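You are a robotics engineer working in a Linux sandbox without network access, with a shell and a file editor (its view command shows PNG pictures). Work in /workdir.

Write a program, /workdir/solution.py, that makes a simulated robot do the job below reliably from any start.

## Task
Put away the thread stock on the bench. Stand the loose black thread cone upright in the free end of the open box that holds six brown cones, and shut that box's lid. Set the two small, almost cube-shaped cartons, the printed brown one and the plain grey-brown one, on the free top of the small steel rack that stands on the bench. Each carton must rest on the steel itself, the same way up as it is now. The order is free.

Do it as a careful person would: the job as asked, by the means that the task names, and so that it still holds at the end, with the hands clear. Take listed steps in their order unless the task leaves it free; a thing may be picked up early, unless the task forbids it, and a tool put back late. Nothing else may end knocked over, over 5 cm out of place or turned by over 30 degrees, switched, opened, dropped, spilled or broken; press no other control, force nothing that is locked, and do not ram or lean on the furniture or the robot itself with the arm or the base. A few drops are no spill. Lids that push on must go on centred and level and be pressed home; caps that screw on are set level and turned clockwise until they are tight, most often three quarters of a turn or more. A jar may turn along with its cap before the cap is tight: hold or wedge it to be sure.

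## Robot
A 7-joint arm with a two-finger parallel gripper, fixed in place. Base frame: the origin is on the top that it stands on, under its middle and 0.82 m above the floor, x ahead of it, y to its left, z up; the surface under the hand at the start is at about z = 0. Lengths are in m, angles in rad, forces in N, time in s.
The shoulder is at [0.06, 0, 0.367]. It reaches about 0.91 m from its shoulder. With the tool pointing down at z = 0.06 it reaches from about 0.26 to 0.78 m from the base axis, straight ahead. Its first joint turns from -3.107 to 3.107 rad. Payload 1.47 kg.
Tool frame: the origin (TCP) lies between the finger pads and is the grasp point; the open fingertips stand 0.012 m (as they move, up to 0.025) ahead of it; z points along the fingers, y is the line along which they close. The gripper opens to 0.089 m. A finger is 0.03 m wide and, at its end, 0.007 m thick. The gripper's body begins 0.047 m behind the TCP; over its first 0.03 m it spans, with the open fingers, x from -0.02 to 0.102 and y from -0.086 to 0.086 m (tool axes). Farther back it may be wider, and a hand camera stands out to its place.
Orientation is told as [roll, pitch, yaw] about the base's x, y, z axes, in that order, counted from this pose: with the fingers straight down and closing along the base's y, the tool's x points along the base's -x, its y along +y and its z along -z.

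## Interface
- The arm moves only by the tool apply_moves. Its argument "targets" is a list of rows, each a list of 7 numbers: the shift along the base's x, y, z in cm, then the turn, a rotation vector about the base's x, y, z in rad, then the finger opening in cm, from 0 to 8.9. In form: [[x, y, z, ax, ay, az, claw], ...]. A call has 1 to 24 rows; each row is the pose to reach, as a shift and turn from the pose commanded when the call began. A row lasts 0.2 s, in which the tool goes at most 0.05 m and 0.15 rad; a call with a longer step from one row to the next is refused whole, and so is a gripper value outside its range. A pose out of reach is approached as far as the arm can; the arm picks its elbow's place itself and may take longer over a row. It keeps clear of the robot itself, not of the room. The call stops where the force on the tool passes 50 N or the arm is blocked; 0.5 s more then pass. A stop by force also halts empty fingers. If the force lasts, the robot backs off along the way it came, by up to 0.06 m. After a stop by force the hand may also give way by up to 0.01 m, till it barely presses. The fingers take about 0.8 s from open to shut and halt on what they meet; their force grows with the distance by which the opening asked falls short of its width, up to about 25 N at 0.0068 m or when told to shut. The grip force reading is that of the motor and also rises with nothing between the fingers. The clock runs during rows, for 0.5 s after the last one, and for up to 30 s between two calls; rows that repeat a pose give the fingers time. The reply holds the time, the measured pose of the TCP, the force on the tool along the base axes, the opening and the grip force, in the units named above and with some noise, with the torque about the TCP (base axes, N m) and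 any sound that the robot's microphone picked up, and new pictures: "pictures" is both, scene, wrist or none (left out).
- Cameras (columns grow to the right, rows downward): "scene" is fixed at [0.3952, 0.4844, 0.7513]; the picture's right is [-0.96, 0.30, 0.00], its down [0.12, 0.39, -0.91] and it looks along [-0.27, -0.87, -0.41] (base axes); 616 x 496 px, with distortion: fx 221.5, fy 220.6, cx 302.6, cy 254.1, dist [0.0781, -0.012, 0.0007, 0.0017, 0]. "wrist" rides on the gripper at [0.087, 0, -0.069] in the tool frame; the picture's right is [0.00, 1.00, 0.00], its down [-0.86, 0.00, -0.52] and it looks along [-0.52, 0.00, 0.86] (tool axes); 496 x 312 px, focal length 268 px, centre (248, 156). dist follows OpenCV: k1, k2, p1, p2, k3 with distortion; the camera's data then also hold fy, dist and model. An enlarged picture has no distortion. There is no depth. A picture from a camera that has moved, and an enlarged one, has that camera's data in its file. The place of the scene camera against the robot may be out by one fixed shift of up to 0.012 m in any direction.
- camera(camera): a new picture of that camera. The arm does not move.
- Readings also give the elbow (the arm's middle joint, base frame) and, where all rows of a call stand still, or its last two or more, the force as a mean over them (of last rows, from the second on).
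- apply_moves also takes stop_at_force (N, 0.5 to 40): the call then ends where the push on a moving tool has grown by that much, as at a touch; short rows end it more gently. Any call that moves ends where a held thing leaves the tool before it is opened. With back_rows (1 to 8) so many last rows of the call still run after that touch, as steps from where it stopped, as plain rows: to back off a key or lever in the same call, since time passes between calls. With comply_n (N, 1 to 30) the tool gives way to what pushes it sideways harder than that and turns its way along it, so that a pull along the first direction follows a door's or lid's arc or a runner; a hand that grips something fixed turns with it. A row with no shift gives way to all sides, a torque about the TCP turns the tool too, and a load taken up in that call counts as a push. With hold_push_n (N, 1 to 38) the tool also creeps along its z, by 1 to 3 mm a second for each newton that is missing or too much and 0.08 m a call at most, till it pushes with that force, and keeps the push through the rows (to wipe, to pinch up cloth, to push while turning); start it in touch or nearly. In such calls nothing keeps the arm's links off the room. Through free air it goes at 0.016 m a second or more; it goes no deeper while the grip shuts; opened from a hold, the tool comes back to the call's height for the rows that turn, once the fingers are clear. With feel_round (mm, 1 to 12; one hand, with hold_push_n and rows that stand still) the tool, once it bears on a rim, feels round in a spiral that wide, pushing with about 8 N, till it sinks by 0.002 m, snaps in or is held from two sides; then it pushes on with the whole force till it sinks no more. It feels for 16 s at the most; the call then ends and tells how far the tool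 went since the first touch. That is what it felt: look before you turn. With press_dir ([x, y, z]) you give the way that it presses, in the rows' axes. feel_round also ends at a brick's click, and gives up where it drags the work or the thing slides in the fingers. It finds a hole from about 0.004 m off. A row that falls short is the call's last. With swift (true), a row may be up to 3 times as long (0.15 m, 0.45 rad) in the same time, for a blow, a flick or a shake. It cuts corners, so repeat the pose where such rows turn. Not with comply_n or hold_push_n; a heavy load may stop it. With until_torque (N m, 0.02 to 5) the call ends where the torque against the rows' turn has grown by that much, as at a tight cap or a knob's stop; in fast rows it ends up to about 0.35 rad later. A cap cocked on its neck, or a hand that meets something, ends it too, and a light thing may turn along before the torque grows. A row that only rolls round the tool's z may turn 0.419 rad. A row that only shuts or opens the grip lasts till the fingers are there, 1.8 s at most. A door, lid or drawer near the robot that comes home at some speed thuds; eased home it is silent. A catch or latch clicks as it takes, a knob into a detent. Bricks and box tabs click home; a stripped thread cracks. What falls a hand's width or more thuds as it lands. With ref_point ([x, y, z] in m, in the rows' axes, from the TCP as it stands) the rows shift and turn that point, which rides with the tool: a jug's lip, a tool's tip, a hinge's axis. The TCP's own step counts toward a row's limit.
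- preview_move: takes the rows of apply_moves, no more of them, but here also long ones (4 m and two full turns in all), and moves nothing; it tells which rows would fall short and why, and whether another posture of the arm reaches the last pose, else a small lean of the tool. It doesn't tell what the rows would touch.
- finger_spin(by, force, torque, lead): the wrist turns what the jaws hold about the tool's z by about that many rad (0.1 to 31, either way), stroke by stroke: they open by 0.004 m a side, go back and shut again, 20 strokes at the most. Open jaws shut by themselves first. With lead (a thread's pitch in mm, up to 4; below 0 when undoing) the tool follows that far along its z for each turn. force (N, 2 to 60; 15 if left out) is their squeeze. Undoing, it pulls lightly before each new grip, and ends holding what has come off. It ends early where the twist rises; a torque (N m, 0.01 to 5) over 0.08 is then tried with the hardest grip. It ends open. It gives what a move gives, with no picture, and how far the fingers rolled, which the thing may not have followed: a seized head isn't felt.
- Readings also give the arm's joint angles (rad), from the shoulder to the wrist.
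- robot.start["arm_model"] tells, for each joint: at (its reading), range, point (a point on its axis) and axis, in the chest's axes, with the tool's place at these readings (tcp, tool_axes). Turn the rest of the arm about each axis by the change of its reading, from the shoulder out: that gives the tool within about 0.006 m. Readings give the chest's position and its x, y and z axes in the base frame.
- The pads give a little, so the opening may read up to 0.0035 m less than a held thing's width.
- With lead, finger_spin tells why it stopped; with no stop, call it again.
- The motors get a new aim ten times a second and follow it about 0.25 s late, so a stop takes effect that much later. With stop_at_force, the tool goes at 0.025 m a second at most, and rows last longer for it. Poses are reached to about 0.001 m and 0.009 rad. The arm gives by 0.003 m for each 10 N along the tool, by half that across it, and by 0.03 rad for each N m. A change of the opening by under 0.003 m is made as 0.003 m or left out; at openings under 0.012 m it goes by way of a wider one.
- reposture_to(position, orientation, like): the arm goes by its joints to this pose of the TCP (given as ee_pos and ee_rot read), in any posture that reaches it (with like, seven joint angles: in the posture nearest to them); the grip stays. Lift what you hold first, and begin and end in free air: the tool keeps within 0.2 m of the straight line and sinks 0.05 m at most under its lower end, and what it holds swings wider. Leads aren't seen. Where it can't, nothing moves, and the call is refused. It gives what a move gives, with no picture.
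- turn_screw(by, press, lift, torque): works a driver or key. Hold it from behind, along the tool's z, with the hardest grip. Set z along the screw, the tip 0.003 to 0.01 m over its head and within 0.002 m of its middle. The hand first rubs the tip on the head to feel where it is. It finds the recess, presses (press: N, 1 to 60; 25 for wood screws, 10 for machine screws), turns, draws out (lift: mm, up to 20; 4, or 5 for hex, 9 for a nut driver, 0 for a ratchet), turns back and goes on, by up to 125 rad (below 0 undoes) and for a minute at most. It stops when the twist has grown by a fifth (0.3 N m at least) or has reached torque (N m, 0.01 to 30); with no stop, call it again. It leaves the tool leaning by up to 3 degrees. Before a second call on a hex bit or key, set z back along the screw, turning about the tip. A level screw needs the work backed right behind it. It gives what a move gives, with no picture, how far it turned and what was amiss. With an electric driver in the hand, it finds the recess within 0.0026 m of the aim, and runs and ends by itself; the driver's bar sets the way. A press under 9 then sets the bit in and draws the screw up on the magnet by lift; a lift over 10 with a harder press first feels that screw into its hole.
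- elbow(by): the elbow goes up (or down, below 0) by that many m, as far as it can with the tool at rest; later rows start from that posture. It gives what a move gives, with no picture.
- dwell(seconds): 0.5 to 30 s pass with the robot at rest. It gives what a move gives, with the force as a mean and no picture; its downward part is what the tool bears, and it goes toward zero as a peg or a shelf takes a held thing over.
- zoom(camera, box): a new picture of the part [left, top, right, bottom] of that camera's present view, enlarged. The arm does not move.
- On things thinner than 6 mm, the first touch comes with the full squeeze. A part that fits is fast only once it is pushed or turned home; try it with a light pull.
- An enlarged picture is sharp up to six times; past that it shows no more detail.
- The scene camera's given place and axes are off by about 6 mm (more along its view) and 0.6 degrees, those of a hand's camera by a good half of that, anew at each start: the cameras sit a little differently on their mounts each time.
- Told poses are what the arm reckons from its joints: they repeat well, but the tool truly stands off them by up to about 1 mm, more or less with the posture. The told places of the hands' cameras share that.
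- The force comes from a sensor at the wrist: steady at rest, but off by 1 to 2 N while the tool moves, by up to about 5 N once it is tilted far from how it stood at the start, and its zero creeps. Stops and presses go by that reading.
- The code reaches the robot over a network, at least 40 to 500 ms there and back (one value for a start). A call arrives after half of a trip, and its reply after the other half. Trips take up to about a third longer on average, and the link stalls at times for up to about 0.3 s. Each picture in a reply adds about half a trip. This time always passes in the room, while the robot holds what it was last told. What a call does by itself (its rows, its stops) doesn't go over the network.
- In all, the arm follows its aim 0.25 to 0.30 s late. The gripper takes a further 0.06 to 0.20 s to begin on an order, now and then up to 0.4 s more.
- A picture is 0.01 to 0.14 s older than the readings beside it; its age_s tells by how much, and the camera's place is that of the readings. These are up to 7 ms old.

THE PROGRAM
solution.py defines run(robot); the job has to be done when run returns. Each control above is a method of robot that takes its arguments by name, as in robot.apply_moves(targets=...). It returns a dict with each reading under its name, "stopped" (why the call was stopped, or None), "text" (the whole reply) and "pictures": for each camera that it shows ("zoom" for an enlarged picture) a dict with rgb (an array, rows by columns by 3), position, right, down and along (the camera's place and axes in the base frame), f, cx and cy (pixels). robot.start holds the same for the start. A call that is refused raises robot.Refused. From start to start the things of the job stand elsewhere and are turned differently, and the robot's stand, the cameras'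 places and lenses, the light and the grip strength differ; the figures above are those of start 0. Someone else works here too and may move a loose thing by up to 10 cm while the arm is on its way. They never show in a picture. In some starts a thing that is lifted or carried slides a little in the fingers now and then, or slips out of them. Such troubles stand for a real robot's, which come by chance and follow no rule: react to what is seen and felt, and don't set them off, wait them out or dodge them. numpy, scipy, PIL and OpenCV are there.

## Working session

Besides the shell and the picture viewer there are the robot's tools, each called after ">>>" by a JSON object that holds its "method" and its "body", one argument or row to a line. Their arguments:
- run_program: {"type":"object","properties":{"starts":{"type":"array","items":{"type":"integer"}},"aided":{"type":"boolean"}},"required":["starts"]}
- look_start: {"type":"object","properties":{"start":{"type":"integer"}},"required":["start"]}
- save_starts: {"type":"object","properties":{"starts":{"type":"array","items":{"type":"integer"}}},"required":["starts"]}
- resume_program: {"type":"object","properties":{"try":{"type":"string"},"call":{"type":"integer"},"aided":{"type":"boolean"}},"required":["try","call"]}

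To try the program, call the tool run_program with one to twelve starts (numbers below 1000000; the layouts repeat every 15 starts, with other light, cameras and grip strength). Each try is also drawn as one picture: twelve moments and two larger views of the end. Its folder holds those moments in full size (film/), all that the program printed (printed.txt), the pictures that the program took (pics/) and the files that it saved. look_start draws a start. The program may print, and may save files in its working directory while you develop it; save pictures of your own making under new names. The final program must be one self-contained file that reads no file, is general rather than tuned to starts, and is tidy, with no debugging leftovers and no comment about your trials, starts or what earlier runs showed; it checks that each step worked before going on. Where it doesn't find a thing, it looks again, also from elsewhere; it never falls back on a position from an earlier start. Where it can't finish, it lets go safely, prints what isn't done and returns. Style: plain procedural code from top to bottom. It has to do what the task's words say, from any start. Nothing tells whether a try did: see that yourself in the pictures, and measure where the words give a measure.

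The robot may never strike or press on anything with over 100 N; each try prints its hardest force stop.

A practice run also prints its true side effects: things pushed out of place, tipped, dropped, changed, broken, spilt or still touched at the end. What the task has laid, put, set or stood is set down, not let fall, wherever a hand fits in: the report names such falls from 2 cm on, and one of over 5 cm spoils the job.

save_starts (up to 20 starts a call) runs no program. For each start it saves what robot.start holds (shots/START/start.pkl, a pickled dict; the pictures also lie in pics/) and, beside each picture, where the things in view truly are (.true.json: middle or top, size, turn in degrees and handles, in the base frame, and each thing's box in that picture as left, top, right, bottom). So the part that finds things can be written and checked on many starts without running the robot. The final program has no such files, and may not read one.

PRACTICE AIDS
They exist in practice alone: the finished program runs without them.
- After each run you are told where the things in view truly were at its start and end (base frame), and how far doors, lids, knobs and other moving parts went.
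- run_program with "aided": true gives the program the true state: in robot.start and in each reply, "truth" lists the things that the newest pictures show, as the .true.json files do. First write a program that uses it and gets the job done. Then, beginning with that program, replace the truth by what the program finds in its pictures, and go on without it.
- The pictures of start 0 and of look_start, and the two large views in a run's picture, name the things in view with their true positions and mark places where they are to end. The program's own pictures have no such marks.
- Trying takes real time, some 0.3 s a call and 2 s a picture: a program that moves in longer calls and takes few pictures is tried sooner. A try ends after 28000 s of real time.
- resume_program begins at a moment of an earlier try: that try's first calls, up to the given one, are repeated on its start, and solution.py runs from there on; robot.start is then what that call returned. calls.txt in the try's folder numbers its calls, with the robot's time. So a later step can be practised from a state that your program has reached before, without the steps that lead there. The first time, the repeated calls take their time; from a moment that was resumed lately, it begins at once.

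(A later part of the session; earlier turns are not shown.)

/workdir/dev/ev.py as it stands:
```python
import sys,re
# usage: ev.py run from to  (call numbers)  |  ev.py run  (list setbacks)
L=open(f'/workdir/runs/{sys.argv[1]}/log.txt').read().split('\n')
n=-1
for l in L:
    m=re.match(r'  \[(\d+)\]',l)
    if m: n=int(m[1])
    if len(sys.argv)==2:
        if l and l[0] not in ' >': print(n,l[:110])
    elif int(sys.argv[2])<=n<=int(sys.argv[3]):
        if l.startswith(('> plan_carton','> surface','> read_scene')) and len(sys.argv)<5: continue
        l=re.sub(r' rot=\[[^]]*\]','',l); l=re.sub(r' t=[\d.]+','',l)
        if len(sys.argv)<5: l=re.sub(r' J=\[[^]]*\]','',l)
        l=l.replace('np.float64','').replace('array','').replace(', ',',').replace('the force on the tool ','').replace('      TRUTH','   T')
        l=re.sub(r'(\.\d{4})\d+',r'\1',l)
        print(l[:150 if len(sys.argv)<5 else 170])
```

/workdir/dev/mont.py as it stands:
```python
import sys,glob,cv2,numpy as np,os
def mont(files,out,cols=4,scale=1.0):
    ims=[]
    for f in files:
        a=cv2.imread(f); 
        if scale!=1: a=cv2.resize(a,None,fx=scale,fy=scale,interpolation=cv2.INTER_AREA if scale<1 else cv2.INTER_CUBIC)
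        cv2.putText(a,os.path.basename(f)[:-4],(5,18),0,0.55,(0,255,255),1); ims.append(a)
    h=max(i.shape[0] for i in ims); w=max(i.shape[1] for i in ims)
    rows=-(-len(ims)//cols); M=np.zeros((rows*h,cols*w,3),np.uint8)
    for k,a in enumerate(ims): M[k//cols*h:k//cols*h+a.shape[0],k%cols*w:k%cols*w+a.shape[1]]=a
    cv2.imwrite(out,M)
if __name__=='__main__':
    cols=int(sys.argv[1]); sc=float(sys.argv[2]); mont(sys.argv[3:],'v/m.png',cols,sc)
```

```bash
cd /workdir; echo 3; python3 dev/ev.py 009_start3 61 65; python3 dev/ev.py 009_start3 120 128;  python3 dev/ev.py 009_start3 182 184; python3 dev/ev.py 009_start3 242 244 j; echo 21;  python3 dev/ev.py 009_start21 57 60; echo 16; python3 dev/ev.py 009_start16 93 97
```

```text
3
  [61] pos=[0.1138,0.7365,0.1364] F=[-0.5,0.9,-0.1] w=0.0637 g=0.2  
> confirm_tube (0.0s) (([0.1203,0.7492,0.083 ]),([0.,0.,0.]))
  [62] pos=[0.1197,0.7499,0.0685] F=[-0.4,0.7,-0.3] w=0.0637 g=0.0  
  [63] pos=[0.12,0.7498,0.068] F=[0.2,0.5,1.0] w=0.0371 g=25.1  
  [64] pos=[0.12,0.7493,0.1266] F=[-0.4,1.0,-0.2] w=0.0203 g=0.0  stopped in row 5: the held thing left the tool; the commanded pose is now the measur
   T thread cone ([0.122,0.751,0.042],179.0,0,None)
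black cone: the black cone is not between the fingers
  [65] pos=[0.1192,0.7417,0.2469] F=[-0.3,0.9,-0.4] w=0.0203 g=0.1  
  [120] pos=[0.1062,0.7249,0.2148] F=[-0.5,0.8,-0.1] w=0.0637 g=0.0  
  [121] pos=[0.1061,0.7247,0.2144] F=[-0.5,0.9,-0.1] w=0.0637 g=0.1  
> confirm_tube (0.0s) (([0.1213,0.75  ,0.083 ]),([0.0005,0.    ,0.    ]))
  [122] pos=[0.114,0.7375,0.1371] F=[-0.4,0.8,-0.2] w=0.0637 g=0.0  
  [123] pos=[0.114,0.7373,0.1372] F=[-0.4,0.7,-0.2] w=0.0637 g=0.0  
> confirm_tube (0.0s) (([0.1213,0.75  ,0.083 ]),([0.,0.,0.]))
  [124] pos=[0.1215,0.7498,0.0674] F=[-0.6,1.0,-0.2] w=0.0637 g=0.1  
  [125] pos=[0.1211,0.7504,0.068] F=[-1.1,0.9,0.1] w=0.0371 g=24.8  
  [126] pos=[0.1216,0.75,0.1455] F=[-0.7,0.6,-0.3] w=0.0195 g=0.2  stopped in row 7: the held thing left the tool; the commanded pose is now the measu
black cone: the black cone is not between the fingers
  [127] pos=[0.1202,0.7379,0.2649] F=[-0.7,0.9,0.1] w=0.0195 g=0.2  
  [128] pos=[0.1202,0.7381,0.266] F=[-0.5,1.0,0.0] w=0.0 g=20.5  
  [182] pos=[0.1225,0.7213,0.215] F=[-0.5,0.9,-0.4] w=0.0637 g=0.1  
> confirm_tube (0.0s) (([0.122 ,0.7524,0.083 ]),([-0.0005, 0.001 , 0.    ]))
  [183] pos=[0.122,0.7386,0.1367] F=[-0.5,0.7,-0.3] w=0.0637 g=0.1  
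   T thread cone ([0.137,0.765,0.019],125.0,96,None)
  [184] pos=[0.1221,0.7386,0.1371] F=[-0.5,0.7,-0.3] w=0.0637 g=0.0  
> confirm_tube SETBACK the black cone does not stand where it should
black cone: the black cone does not stand where it should
  [242] pos=[0.5627,0.2043,0.4608] F=[-6.5,2.9,-0.2] w=0.0 g=18.6 J=[0.726,-0.002,-0.281,1.751,-0.169,1.126,0.599]  
  [243] pos=[0.563,0.2014,0.4616] F=[-1.3,0.2,0.8] w=0.0 g=17.9 J=[0.723,-0.01,-0.279,1.761,-0.176,1.117,0.609]  stopped in row 2: changed by as much as was asked; the co
black cone: stopped in row 2: changed by as much as was asked; the commanded pose now lies on the row's line,as far along as the tool got
  [244] pos=[0.5627,0.2012,0.5811] F=[-1.4,0.4,0.7] w=0.0 g=18.8 J=[0.693,0.094,-0.269,1.288,-0.124,1.484,0.536]  
21
  [57] pos=[0.1199,0.7494,0.0677] F=[-0.6,0.4,0.3] w=0.0372 g=28.2  
  [58] pos=[0.12,0.7494,0.1869] F=[-0.8,-0.1,-1.0] w=0.0372 g=27.5  
   T thread cone ([0.12,0.75,0.161],-180.0,0,None)
  [59] pos=[0.1198,0.7455,0.2177] F=[-0.6,0.0,-0.1] w=0.0196 g=0.1 thud stopped in row 4: the held thing left the tool; the commanded pose is now the 
   T thread cone ([0.119,0.745,0.042],179.0,0,None)
black cone: the black cone is not between the fingers
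  [60] pos=[0.1175,0.7176,0.3382] F=[-0.6,0.2,0.2] w=0.0196 g=0.0  
16
  [93] pos=[0.1955,-0.2235,0.2247] F=[-0.1,-0.3,0.0] w=0.0877 g=0.1  
  [94] pos=[0.196,-0.2237,0.2249] F=[-0.2,-0.3,0.0] w=0.0877 g=0.1  
  [95] pos=[0.196,-0.2237,0.2249] F=[-0.3,-0.3,0.1] w=0.0877 g=0.1  
> confirm_outline (0.8s) ({'score': 0.7151,'top': ([ 0.197 ,-0.2336, 0.096 ]),'angle': (-1.4875)},([0.0005,0.    ,0.    ]))
  [96] pos=[0.1958,-0.2238,0.1545] F=[-0.1,0.0,0.1] w=0.0877 g=0.1  
   T Sitarvik thread box ([0.247,-0.203,0.05],6.0,0,None)
  [97] pos=[0.1958,-0.2238,0.1546] F=[-0.1,0.0,0.2] w=0.0877 g=0.1  
> confirm_outline SETBACK it no longer stands where it was
printed brown carton: it no longer stands where it was
```

```bash
cd /workdir; echo 19; python3 dev/ev.py 009_start19 90 94; python3 dev/ev.py 009_start19 138 142; python3 dev/ev.py 009_start19 189 193; echo 20; python3 dev/ev.py 009_start20 98 102;  python3 dev/ev.py 009_start20 155 159; python3 dev/ev.py 009_start20 216 221; python3 dev/ev.py 009_start20 355 360;  python3 dev/ev.py 009_start20 396 400
```

```text
19
  [90] pos=[0.2256,0.5789,0.2458] F=[0.1,-0.1,-0.1] w=0.0884 g=0.0  
  [91] pos=[0.2212,0.408,0.2249] F=[0.2,0.4,0.0] w=0.0884 g=0.0  
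  [92] pos=[0.2211,0.4084,0.225] F=[0.2,0.1,0.2] w=0.0884 g=0.2  
> confirm_outline (1.0s) ({'score': 0.7430,'top': ([0.2203,0.4079,0.096 ]),'angle': (-1.5660)},([-0.0005,-0.0005, 0.    ]))
  [93] pos=[0.2201,0.4084,0.1547] F=[-0.1,-0.3,0.0] w=0.0884 g=0.0  
   T Sitarvik thread box ([0.277,0.373,0.05],179.0,0,None)
  [94] pos=[0.2201,0.4084,0.1549] F=[0.1,0.0,0.2] w=0.0884 g=0.1  
> confirm_outline SETBACK it no longer stands where it was
printed brown carton: it no longer stands where it was
  [138] pos=[0.186,0.2851,0.1399] F=[0.0,0.0,0.0] w=0.0888 g=0.0  
> confirm_outline (0.6s) ({'score': 0.8070,'top': ([0.2032,0.2763,0.081 ]),'angle': (-0.4443)},([-0.0007,-0.0002, 0.    ]))
  [139] pos=[0.1857,0.2853,0.0599] F=[-0.2,-0.3,0.0] w=0.0888 g=0.1  
  [140] pos=[0.1856,0.2853,0.0602] F=[-0.3,-0.8,1.3] w=0.0788 g=13.2  
  [141] pos=[0.1854,0.285,0.1753] F=[0.1,-0.1,-0.1] w=0.0744 g=0.0  stopped in row 10: the held thing left the tool; the commanded pose is now the mea
   T grey thread box ([0.192,0.284,0.043],150.0,0,None)
plain grey carton: the plain grey carton is not between the fingers
  [142] pos=[0.1855,0.2854,0.2959] F=[-0.4,0.2,0.1] w=0.0744 g=0.1  
  [189] pos=[0.1901,0.2842,0.1805] F=[-0.2,-0.2,-2.3] w=0.0788 g=12.9  
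   T grey thread box ([0.191,0.283,0.163],151.0,0,None)
  [190] pos=[0.1907,0.2849,0.51] F=[0.0,-0.4,-2.0] w=0.0788 g=13.2  
   T grey thread box ([0.192,0.284,0.492],151.0,0,None)
  [191] pos=[0.5103,0.3057,0.5105] F=[-0.2,-0.3,-2.3] w=0.0784 g=13.0  
   T grey thread box ([0.51,0.304,0.483],90.0,0,None)
  [192] pos=[0.529,0.3215,0.3904] F=[-0.1,-0.3,0.0] w=0.0751 g=0.0  stopped in row 7: the held thing left the tool; the commanded pose is now the meas
   T grey thread box ([0.53,0.314,0.313],88.0,0,None)
plain grey carton: the plain grey carton is not between the fingers
  [193] pos=[0.5091,0.3076,0.5102] F=[0.1,-0.3,0.2] w=0.0751 g=0.1  
20
  [98] pos=[0.2275,-0.2186,0.1555] F=[0.2,0.1,0.0] w=0.0876 g=0.2  
> confirm_outline (0.9s) ({'score': 0.6676,'top': ([ 0.2279,-0.2178, 0.096 ]),'angle': (0.6377)},([0.0005,0.001 ,0.    ]))
  [99] pos=[0.2284,-0.2183,0.0745] F=[0.2,0.1,0.1] w=0.0876 g=0.1  
  [100] pos=[0.2284,-0.2179,0.0747] F=[-0.1,-0.8,1.8] w=0.0736 g=16.3  
  [101] pos=[0.2277,-0.2177,0.1816] F=[0.1,0.3,-0.4] w=0.0668 g=0.0  stopped in row 9: the held thing left the tool; the commanded pose is now the mea
   T Sitarvik thread box ([0.231,-0.243,0.05],141.0,0,None)
printed brown carton: the printed brown carton is not between the fingers
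  [102] pos=[0.2277,-0.2176,0.3018] F=[0.3,-0.2,-0.2] w=0.0699 g=0.1  
  [155] pos=[0.2302,-0.245,0.1545] F=[0.0,-0.2,-0.1] w=0.0884 g=0.1  
> confirm_outline (0.7s) ({'score': 0.6900,'top': ([ 0.2293,-0.2456, 0.096 ]),'angle': (0.8908)},([-0.0013,-0.0009, 0.    ]))
  [156] pos=[0.2299,-0.2459,0.0753] F=[0.3,-0.4,0.1] w=0.0884 g=0.0  
  [157] pos=[0.2295,-0.2454,0.0754] F=[-0.7,0.3,1.0] w=0.074 g=14.6  
  [158] pos=[0.2292,-0.2451,0.1647] F=[0.1,0.0,-0.2] w=0.0696 g=0.0  stopped in row 8: the held thing left the tool; the commanded pose is now the mea
   T Sitarvik thread box ([0.232,-0.246,0.05],140.0,0,None)
printed brown carton: the printed brown carton is not between the fingers
  [159] pos=[0.2286,-0.2448,0.2849] F=[0.2,0.2,-0.5] w=0.0696 g=0.0  
  [216] pos=[0.2308,-0.2483,0.1959] F=[0.1,0.0,-2.4] w=0.0736 g=15.6  
   T Sitarvik thread box ([0.231,-0.246,0.17],141.0,0,None)
  [217] pos=[0.2307,-0.2483,0.586] F=[-0.2,0.0,-2.5] w=0.0736 g=15.3  
   T Sitarvik thread box ([0.231,-0.247,0.552],140.0,1,None)
  [218] pos=[0.12,-0.5033,0.5859] F=[-0.1,0.1,-2.5] w=0.0736 g=15.6  
   T Sitarvik thread box ([0.121,-0.503,0.549],90.0,1,None)
  [219] pos=[0.12,-0.5034,0.5861] F=[-0.1,0.7,-2.3] w=0.0736 g=15.5  
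  [220] pos=[0.123,-0.5311,0.4085] F=[-0.2,-0.2,-0.1] w=0.0696 g=0.1 thud stopped in row 10: the held thing left the tool; the commanded pose is now t
   T Sitarvik thread box ([0.123,-0.529,0.32],93.0,0,None)
printed brown carton: the printed brown carton is not between the fingers
  [221] pos=[0.1228,-0.5311,0.5287] F=[-0.1,-0.1,-0.5] w=0.0696 g=0.1  
  [355] pos=[0.0408,-0.2108,0.5705] F=[-0.1,-0.2,-2.7] w=0.0784 g=14.7  
   T grey thread box ([0.041,-0.22,0.515],90.0,0,None)
  [356] pos=[0.1307,-0.5148,0.5705] F=[0.0,0.1,-2.2] w=0.0784 g=15.1  
   T grey thread box ([0.121,-0.515,0.515],0.0,0,None)
  [357] pos=[0.1308,-0.5148,0.5704] F=[-0.1,0.3,-2.4] w=0.0784 g=14.5  
  [358] pos=[0.133,-0.5311,0.4717] F=[-0.2,0.1,-2.2] w=0.0784 g=14.1  
   T grey thread box ([0.123,-0.531,0.416],0.0,0,None)
  [359] pos=[0.1333,-0.5307,0.466] F=[-0.8,0.2,-2.2] w=0.0784 g=14.5  stopped in row 4: changed by as much as was asked; the commanded pose now lies o
   T grey thread box ([0.124,-0.53,0.412],0.0,0,None)
plain grey carton: stopped in row 4: changed by as much as was asked; the commanded pose now lies on the row's line,as far along as the tool got
  [360] pos=[0.1293,-0.5032,0.586] F=[-0.1,0.4,-2.6] w=0.0784 g=14.4  
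   T grey thread box ([0.12,-0.503,0.532],0.0,0,None)
  [396] pos=[0.0739,-0.2796,0.55] F=[-0.3,0.0,-2.5] w=0.0784 g=12.8  
  [397] pos=[0.074,-0.2795,0.5495] F=[-0.1,0.2,-2.7] w=0.0784 g=13.6  
  [398] pos=[-0.0014,-0.2738,0.5503] F=[-0.1,0.0,-2.4] w=0.0784 g=13.2  
   T grey thread box ([0.004,-0.274,0.483],167.0,14,None)
  [399] pos=[-0.0012,-0.2735,0.5517] F=[-0.2,0.1,-0.6] w=0.0732 g=0.0 thud the held thing left the tool; the commanded pose is now the measured one
   T grey thread box ([0.007,-0.407,0.044],145.0,88,None)
plain grey carton: the plain grey carton is not between the fingers
  [400] pos=[-0.0011,-0.2731,0.6716] F=[-0.4,-0.2,-0.5] w=0.076 g=0.0  
   T grey thread box ([0.0,-0.412,0.04],138.0,90,None)
```

```bash
cd /workdir; cat > dev/sl.py <<'E'
import sys,re,ast,numpy as np
for run in sys.argv[1:]:
    out=[]; last={}
    L=open(f'/workdir/runs/{run}/log.txt').read().split('\n')
    for l in L:
        m=re.match(r'  \[(\d+)\] t=([\d.]+) pos=(\[.*?\]).* w=([\d.]+) g=([\d.]+)',l)
        if m:
            n,t,p,w,g=int(m[1]),float(m[2]),np.array(ast.literal_eval(m[3])),float(m[4]),float(m[5])
            if 'left the tool' in l: out.append(f'[{n} t{t:.0f} OUT z{p[2]:.2f}]')
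        m=re.match(r'      TRUTH (.*?) (\(.*)',l)
        if m and m[1]!='lid' and w>0.025 and g>3:
            c,yaw,tilt,_=ast.literal_eval(m[2]); d=p[2]-c[2]
            if np.linalg.norm(p-c)<0.1: out.append(f'{m[1][:2]}{n}:t{t:.0f} z{p[2]:.2f} d{d*1000:.0f}/{tilt}')
    print(run,' '.join(out))
E
python3 dev/sl.py 009_start{3,19,20,21} | cut -c1-1500; ls runs/009_start3/pics | grep -E "^1[78][0-9]_wrist.png"; python3 dev/mont.py 3 1 runs/009_start3/pics/{121,182,184}_wrist.png
```

```text
009_start3 [64 t134 OUT z0.13] [126 t262 OUT z0.15]
009_start19 th64:t146 z0.19 d27/0 th65:t148 z0.22 d27/0 th66:t151 z0.22 d32/0 th68:t153 z0.21 d32/0 th70:t157 z0.19 d32/0 th71:t162 z0.13 d32/0 th72:t167 z0.08 d32/0 [141 t323 OUT z0.18] gr189:t427 z0.18 d17/0 gr190:t432 z0.51 d18/0 gr191:t436 z0.51 d27/0 [192 t438 OUT z0.39]
009_start20 th67:t157 z0.19 d27/0 th68:t159 z0.22 d26/0 th69:t164 z0.22 d34/1 th70:t166 z0.22 d35/0 th71:t167 z0.21 d34/1 th73:t172 z0.19 d34/1 th74:t177 z0.13 d34/1 th75:t181 z0.08 d34/0 [101 t251 OUT z0.18] [158 t376 OUT z0.16] Si216:t509 z0.20 d26/0 Si217:t514 z0.59 d34/1 Si218:t518 z0.59 d37/1 [220 t522 OUT z0.41] gr354:t817 z0.18 d56/0 gr355:t822 z0.57 d55/0 gr356:t826 z0.57 d55/0 gr358:t833 z0.47 d56/0 gr359:t835 z0.47 d54/0 gr360:t838 z0.59 d54/0 gr361:t842 z0.55 d49/21 gr364:t847 z0.55 d49/21 gr366:t851 z0.55 d49/21 gr368:t855 z0.55 d49/21 gr371:t860 z0.55 d48/21 gr373:t864 z0.55 d48/21 gr375:t867 z0.55 d48/21 gr378:t873 z0.55 d48/21 gr380:t879 z0.55 d60/9 gr381:t882 z0.55 d63/4 gr382:t884 z0.55 d65/6 gr384:t886 z0.55 d64/7 gr385:t888 z0.55 d67/13 gr387:t892 z0.55 d67/13 gr390:t896 z0.55 d67/13 gr391:t898 z0.55 d67/14 gr393:t901 z0.55 d67/14 gr395:t904 z0.55 d67/14 gr398:t909 z0.55 d67/14 [399 t910 OUT z0.55]
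009_start21 th58:t131 z0.19 d26/0 [59 t133 OUT z0.22] th123:t273 z0.19 d26/0 th124:t275 z0.22 d26/0 th125:t278 z0.22 d26/0 th127:t281 z0.21 d26/1 th129:t284 z0.19 d27/1 th130:t290 z0.13 d26/1 th131:t295 z0.07 d26/1 Si157:t358 z0.20 d26/0 Si158:t362 z0.56 d25/0 Si159:t366 z0.55 d26/0 Si160:t369 z0.41 d25/0 Si161:t370 z0.39 d25/0 Si162:t374 z0.35 d26/0 gr176:t409 z0.18 d18/0 gr177:t413 z0.39 d17/0 gr178:t417 z0.39 d18/0 gr179:t418 z0.37 d17/0 gr180:t423 z0.33 d17/0
170_wrist.png
173_wrist.png
175_wrist.png
178_wrist.png
182_wrist.png
188_wrist.png[ WARN:0@0.012] global loadsave.cpp:275 findDecoder imread_('runs/009_start3/pics/121_wrist.png'): can't open/read file: check file path/integrity
[ WARN:0@0.019] global loadsave.cpp:275 findDecoder imread_('runs/009_start3/pics/184_wrist.png'): can't open/read file: check file path/integrity
Traceback (most recent call last):
  File "/workdir/dev/mont.py", line 13, in <module>
    cols=int(sys.argv[1]); sc=float(sys.argv[2]); mont(sys.argv[3:],'v/m.png',cols,sc)
                                                  ~~~~^^^^^^^^^^^^^^^^^^^^^^^^^^^^^^^^
  File "/workdir/dev/mont.py", line 8, in mont
    h=max(i.shape[0] for i in ims); w=max(i.shape[1] for i in ims)
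  File "/workdir/dev/mont.py", line 8, in <genexpr>
    h=max(i.shape[0] for i in ims); w=max(i.shape[1] for i in ims)
          ^^^^^^^
AttributeError: 'NoneType' object has no attribute 'shape'
```

View /workdir/v/m.png

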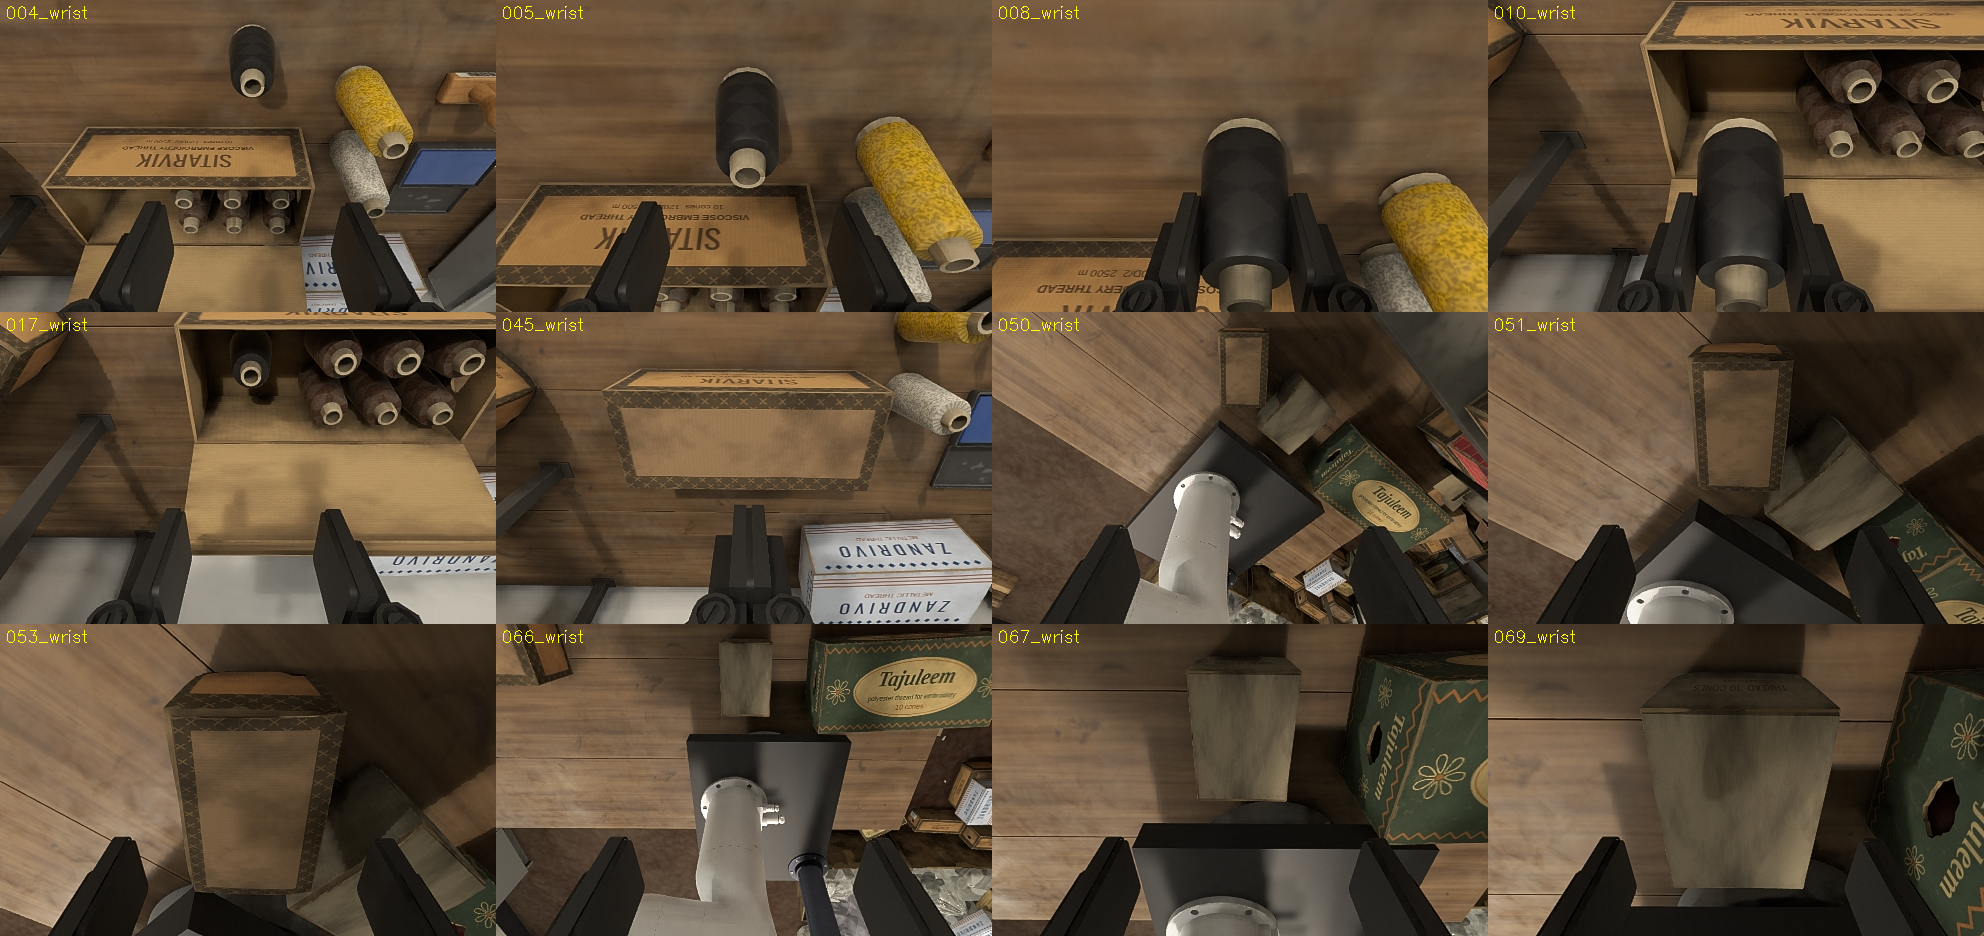

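```bash
cd /workdir/dev && cat p1.py
```

```text
"""Put away the thread stock: the black cone into its box, the lid shut, two cartons onto the rack.

The hand camera surveys the bench from many places.  Its pictures are laid over one another on
level planes, where only what truly lies at that height comes out sharp.  This gives a height map
and the places of the things.  Grasps and paths are chosen by their clearance in that map, and each
step is checked by touch and by a new look.
"""
import cv2
import numpy as np
from scipy import ndimage
from scipy.optimize import least_squares
from scipy.spatial.transform import Rotation, Slerp

# The robot (m).
SHOULDER = np.array([0.06, 0.0, 0.367])
WRIST_BACK, WRIST_OFFSET = 0.247, 0.076       # from the TCP to the wrist: along the tool, across it
WRIST_RANGE = (0.11, 0.635)                   # comfortable distances from the shoulder to the wrist
PLATE_TOP, PLATE_SIZE = np.array([0.002, 0.043, 0.1]), (0.276, 0.348)   # the plate that carries the arm
OPEN = 0.089
ROLL_LIMIT = 2.7                              # rad, between the camera's side and the arm's bearing
BEARING_RANGE = (-2.1, 1.75)                  # rad, the part of the bench that may be searched

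# The things (m).
CONE, LID = "black cone", "lid"
CONE_HEIGHT, CONE_RADIUS = 0.083, 0.0225
CONE_GRASP_HEIGHT, CONE_WIDTH = 0.068, 0.038
TUBE_RADIUS = 0.0076
BOX_SIZE, BOX_WALL, BOX_RIM, BOX_FLOOR = (0.26, 0.106), 0.004, 0.097, 0.003
BROWN_CONE_TOP, OTHER_CONE_TOP = 0.093, 0.107
LID_LENGTH = 0.105
RACK_FREE_SIZE = (0.285, 0.194)
RACK_SLOTS = (-0.038, 0.084)                  # the cartons' places, from the middle toward the front
CARTON_GRASP_DEPTH = 0.025
TOP_SAG = 0.004                               # a carton's top edges lie this much under its middle
CARTONS = {
    "printed brown carton": {"size": (0.11, 0.075), "height": 0.1, "outlines": ((0.109, 0.072), (0.096, 0.052)),
                             "redness": (-0.2, 0.4)},
    "plain grey carton": {"size": (0.11, 0.08), "height": 0.085, "outlines": ((0.106, 0.078),),
                          "redness": (-0.42, 0.0)},
}
THINGS = ("box", "rack", CONE, *CARTONS)

MARGINS = (0.0, 0.002, 0.004, 0.006, 0.01, 0.014, 0.02, 0.03)
ROOM = {"map": np.array([[0.002, 0.0, -1.0], [0.0, 0.002, -1.0]]), "shape": (1001, 1001), "cell": 0.002}
TRIES = 6
UP = np.array([0.0, 0.0, 1.0])
FLIP = np.diag([1.0, -1.0, -1.0])
ZERO_ORIENTATION = np.diag([-1.0, 1.0, -1.0])


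# ---------------------------------------------------------------- geometry

def wrap(angle):
    return (angle + np.pi) % (2 * np.pi) - np.pi


def turn(vector):
    return Rotation.from_rotvec(vector).as_matrix()


def level(angle):
    """The level unit vector with this heading."""
    return np.array([np.cos(angle), np.sin(angle), 0.0])


def heading_of(vector):
    return np.arctan2(vector[1], vector[0])


def at_height(point, z):
    return np.array([point[0], point[1], z])


def apart(a, b):
    """The distance between two points, seen from above."""
    return np.hypot(a[0] - b[0], a[1] - b[1])


def corners(middle, angle, size):
    along, across = level(angle) * size[0] / 2, level(angle + np.pi / 2) * size[1] / 2
    return np.array([middle + i * along + j * across for i, j in ((-1, -1), (1, -1), (1, 1), (-1, 1))])


def hand_axes(heading, lean=0.0):
    """Tool axes with the camera toward the heading and the hand leaning that way by lean."""
    return turn(UP * heading) @ turn([0.0, lean, 0.0]) @ FLIP


def fingertip_reach(opening):
    return 0.025 - 0.013 * (opening / OPEN) ** 3


def finger_blocks(opening):
    """The fingers and their links as blocks (low corner, high corner) in the tool frame."""
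    tip, half = fingertip_reach(opening), opening / 2
    parts = ((0.016, 0.007, 0.0, 0.04), (0.012, 0.014, 0.01, 0.04), (0.016, 0.02, 0.036, 0.06),
             (0.009, 0.034, 0.053, 0.08), (0.009, 0.051 - 0.008 * (opening / OPEN) ** 3, 0.066, 0.1))
    return [((-wide, min(side * half, side * (half + thick)), tip - far),
             (wide, max(side * half, side * (half + thick)), tip - near))
            for side in (-1, 1) for wide, thick, near, far in parts]


def block_points(low, high, step):
    """Points on the faces of a block."""
    ticks = [np.linspace(a, b, int(np.ceil((b - a) / step)) + 1) for a, b in zip(low, high)]
    points = np.stack(np.meshgrid(*ticks), -1).reshape(-1, 3)
    return points[(np.isclose(points, low) | np.isclose(points, high)).any(1)]


def hand_points(opening):
    """Points on the outside of the hand, its camera and the wrist, in the tool frame."""
    body = (((-0.024, -0.05, -0.09), (0.024, 0.05, -0.053)), ((-0.038, -0.048, -0.16), (0.038, 0.048, -0.085)),
            ((-0.057, -0.018, -0.127), (-0.03, 0.018, -0.085)), ((0.03, -0.005, -0.13), (0.075, 0.005, -0.085)),
            ((0.07, -0.018, -0.11), (0.11, 0.018, -0.06)), ((-0.05, -0.055, -0.3), (0.05, 0.055, -0.15)))
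    return np.vstack([block_points(*block, 0.008) for block in finger_blocks(opening)]
                     + [block_points(*block, 0.014) for block in body])


# ---------------------------------------------------------------- pictures

def set_mount(view, mount):
    """Correct a view's told camera place by the mount's error (shift, turn; camera axes)."""
    view["axes"] = turn(mount[3:]) @ view["told_axes"]
    view["place"] = view["told_place"] + view["told_axes"].T @ mount[:3]


def project(view, points):
    rays = (points - view["place"]) @ view["axes"].T @ view["lens"].T
    return rays[..., :2] / np.maximum(rays[..., 2:], 1e-3)


def make_view(picture, mount, hiding):
    """A picture as log brightness and two colour channels, with the parts hidden by the hand masked."""
    log = np.log(picture["rgb"].astype(np.float32) + 12)
    mix = np.float32([[1 / 3, 1, -1], [1 / 3, 0, 2], [1 / 3, -1, -1]])
    view = {"colour": log @ mix, "told_place": np.array(picture["position"], float),
            "told_axes": Rotation.from_matrix([picture[k] for k in ("right", "down", "along")]).as_matrix(),
            "lens": np.array([[picture["f"], 0, picture["cx"] - 0.5], [0, picture["f"], picture["cy"] - 0.5], [0, 0, 1]])}
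    set_mount(view, mount)
    free = np.ones(log.shape[:2], np.uint8)
    for points in hiding:
        cv2.fillConvexPoly(free, cv2.convexHull(project(view, points).clip(-2000, 2000).astype(np.int32)), 0)
    depth = cv2.distanceTransform(np.pad(free, 1), cv2.DIST_L2, 3)[1:-1, 1:-1]
    view["weight"] = np.clip((depth - 3) / 14, 0, 1) ** 2
    return view


def make_grid(middle, half_size, cell, angle=0.0):
    """A level raster; "map" takes (column, row, 1) to (x, y)."""
    shape = tuple(2 * int(np.ceil(half / cell)) + 1 for half in np.broadcast_to(half_size, 2))
    steps = turn(UP * angle)[:2, :2] * cell
    origin = np.asarray(middle)[:2] - steps @ (np.array(shape) - 1) / 2
    return {"map": np.column_stack([steps, origin]), "shape": shape, "cell": cell}


def grid_point(grid, column, row, z):
    return np.append(grid["map"] @ [column, row, 1], z)


def grid_cells(grid, points):
    return (np.asarray(points)[..., :2] - grid["map"][:, 2]) @ np.linalg.inv(grid["map"][:, :2]).T


def homography(view, grid, z):
    rays = np.vstack([grid["map"], [0, 0, z]]) - np.outer(view["place"], [0, 0, 1])
    return view["lens"] @ view["axes"] @ rays


def lay_flat(view, image, grid, z):
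    """The view's image as it would lie on the level plane at height z."""
    return cv2.warpPerspective(image, homography(view, grid, z), grid["shape"],
                               flags=cv2.INTER_LINEAR | cv2.WARP_INVERSE_MAP)


def overlay(views, grid, z):
    """The mean of the views on a level plane, and how many of them saw each cell."""
    total = sum(lay_flat(view, np.dstack([view["colour"] * view["weight"][..., None], view["weight"]]), grid, z)
                for view in views)
    return total[..., :3] / (total[..., 3:] + 1e-6), total[..., 3]


def blur(image, sigma):
    return cv2.GaussianBlur(image, (0, 0), sigma)


def texture(view):
    """The view's fine detail at an even contrast, and as a fourth channel where it is valid."""
    if "texture" not in view:
        valid = (view["weight"] > 0.1).astype(np.float32)[..., None]
        detail = blur(view["colour"], 1.0)
        detail = (detail - blur(detail * valid, 4) / (blur(valid, 4)[..., None] + 1e-3)) * valid
        detail /= np.sqrt(blur((detail ** 2).sum(2), 3) + 0.012 ** 2)[..., None]
        view["texture"] = np.dstack([detail, valid])
    return view["texture"]


def agreement(views, grid, z, window):
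    """How well the views agree about each cell if it lies at height z (1 is perfect)."""
    total = np.zeros(grid["shape"][::-1] + (4,), np.float32)
    squares = np.zeros_like(total)
    for view in views:
        layer = lay_flat(view, texture(view), grid, z)
        cv2.accumulate(layer, total)
        cv2.accumulateSquare(layer, squares)
    channels = np.float32([1, 1, 1, 0])
    own = squares @ channels
    shared = (total * total) @ channels - own
    return cv2.blur(shared, window) / (cv2.blur(own * np.maximum(total[..., 3] - 1, 0), window) + 0.15 * len(views))


def bench_matches(views, grid):
    """Patches of the bench top found in two views: (view, view, pixels, pixels) for each pair."""
    flats = [np.clip(lay_flat(view, texture(view)[..., 0].copy(), grid, 0) * 50 + 128, 0, 255).astype(np.uint8)
             for view in views]
    masks = [cv2.erode(np.uint8(lay_flat(view, view["weight"], grid, 0) > 0.1), np.ones((25, 25))) for view in views]
    matches = []
    for i in range(len(views)):
        for j in range(i):
            shared = masks[i] & masks[j]
            here = cv2.goodFeaturesToTrack(flats[i], 100, 0.02, 12, mask=shared, blockSize=9) if shared.sum() > 15000 else None
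            if here is None:
                continue
            there, found, _ = cv2.calcOpticalFlowPyrLK(flats[i], flats[j], here, None, winSize=(25, 25), maxLevel=1)
            good = [k for k in np.flatnonzero(found[:, 0] & (np.linalg.norm(here - there, axis=2)[:, 0] < 10))
                    if cv2.matchTemplate(cv2.getRectSubPix(flats[i], (25, 25), tuple(here[k, 0])),
                                         cv2.getRectSubPix(flats[j], (25, 25), tuple(there[k, 0])),
                                         cv2.TM_CCOEFF_NORMED)[0, 0] > 0.7]
            if good:
                matches.append((views[i], views[j],
                                cv2.perspectiveTransform(here[good].astype(float), homography(views[i], grid, 0))[:, 0],
                                cv2.perspectiveTransform(there[good].astype(float), homography(views[j], grid, 0))[:, 0]))
    return matches


def on_bench(view, pixels):
    rays = np.column_stack([pixels, np.ones(len(pixels))]) @ np.linalg.inv(view["lens"]).T @ view["axes"]
    return view["place"][:2] - rays[:, :2] * view["place"][2] / rays[:, 2:]


def covered_grid(views, cell):
    """A raster over what the views show within the arm's reach."""
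    places = np.array([view["place"][:2] for view in views])
    low = np.maximum(places.min(0) - 0.45, SHOULDER[:2] - 0.9)
    high = np.minimum(places.max(0) + 0.45, SHOULDER[:2] + 0.9)
    return make_grid((low + high) / 2, (high - low) / 2, cell)


def calibrate(views, mount):
    """The error of the camera's mount that makes the views agree about the bench top."""
    matches = bench_matches(views, covered_grid(views, 0.002))

    def misfit(guess):
        for view in views:
            set_mount(view, guess)
        gaps = [(on_bench(a, here) - on_bench(b, there)).ravel() / 0.001 for a, b, here, there in matches]
        return np.concatenate(gaps + [guess / np.repeat([0.005, 0.007], 3)])

    mount = least_squares(misfit, mount, loss="cauchy", f_scale=0.7, x_scale=0.003).x
    misfit(mount)
    return mount


def measure_heights(views):
    """A height map of the bench, with the views' agreement as its trust."""
    grid = covered_grid(views, 0.004)
    height = np.zeros(grid["shape"][::-1], np.float32)
    trust = np.zeros_like(height)
    for z in np.arange(0.0, 0.4, 0.005):
        score = agreement(views, grid, z, (5, 5))
        height[score > trust] = z
        trust = np.maximum(trust, score)
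    return {"grid": grid, "height": height, "trust": trust}
```

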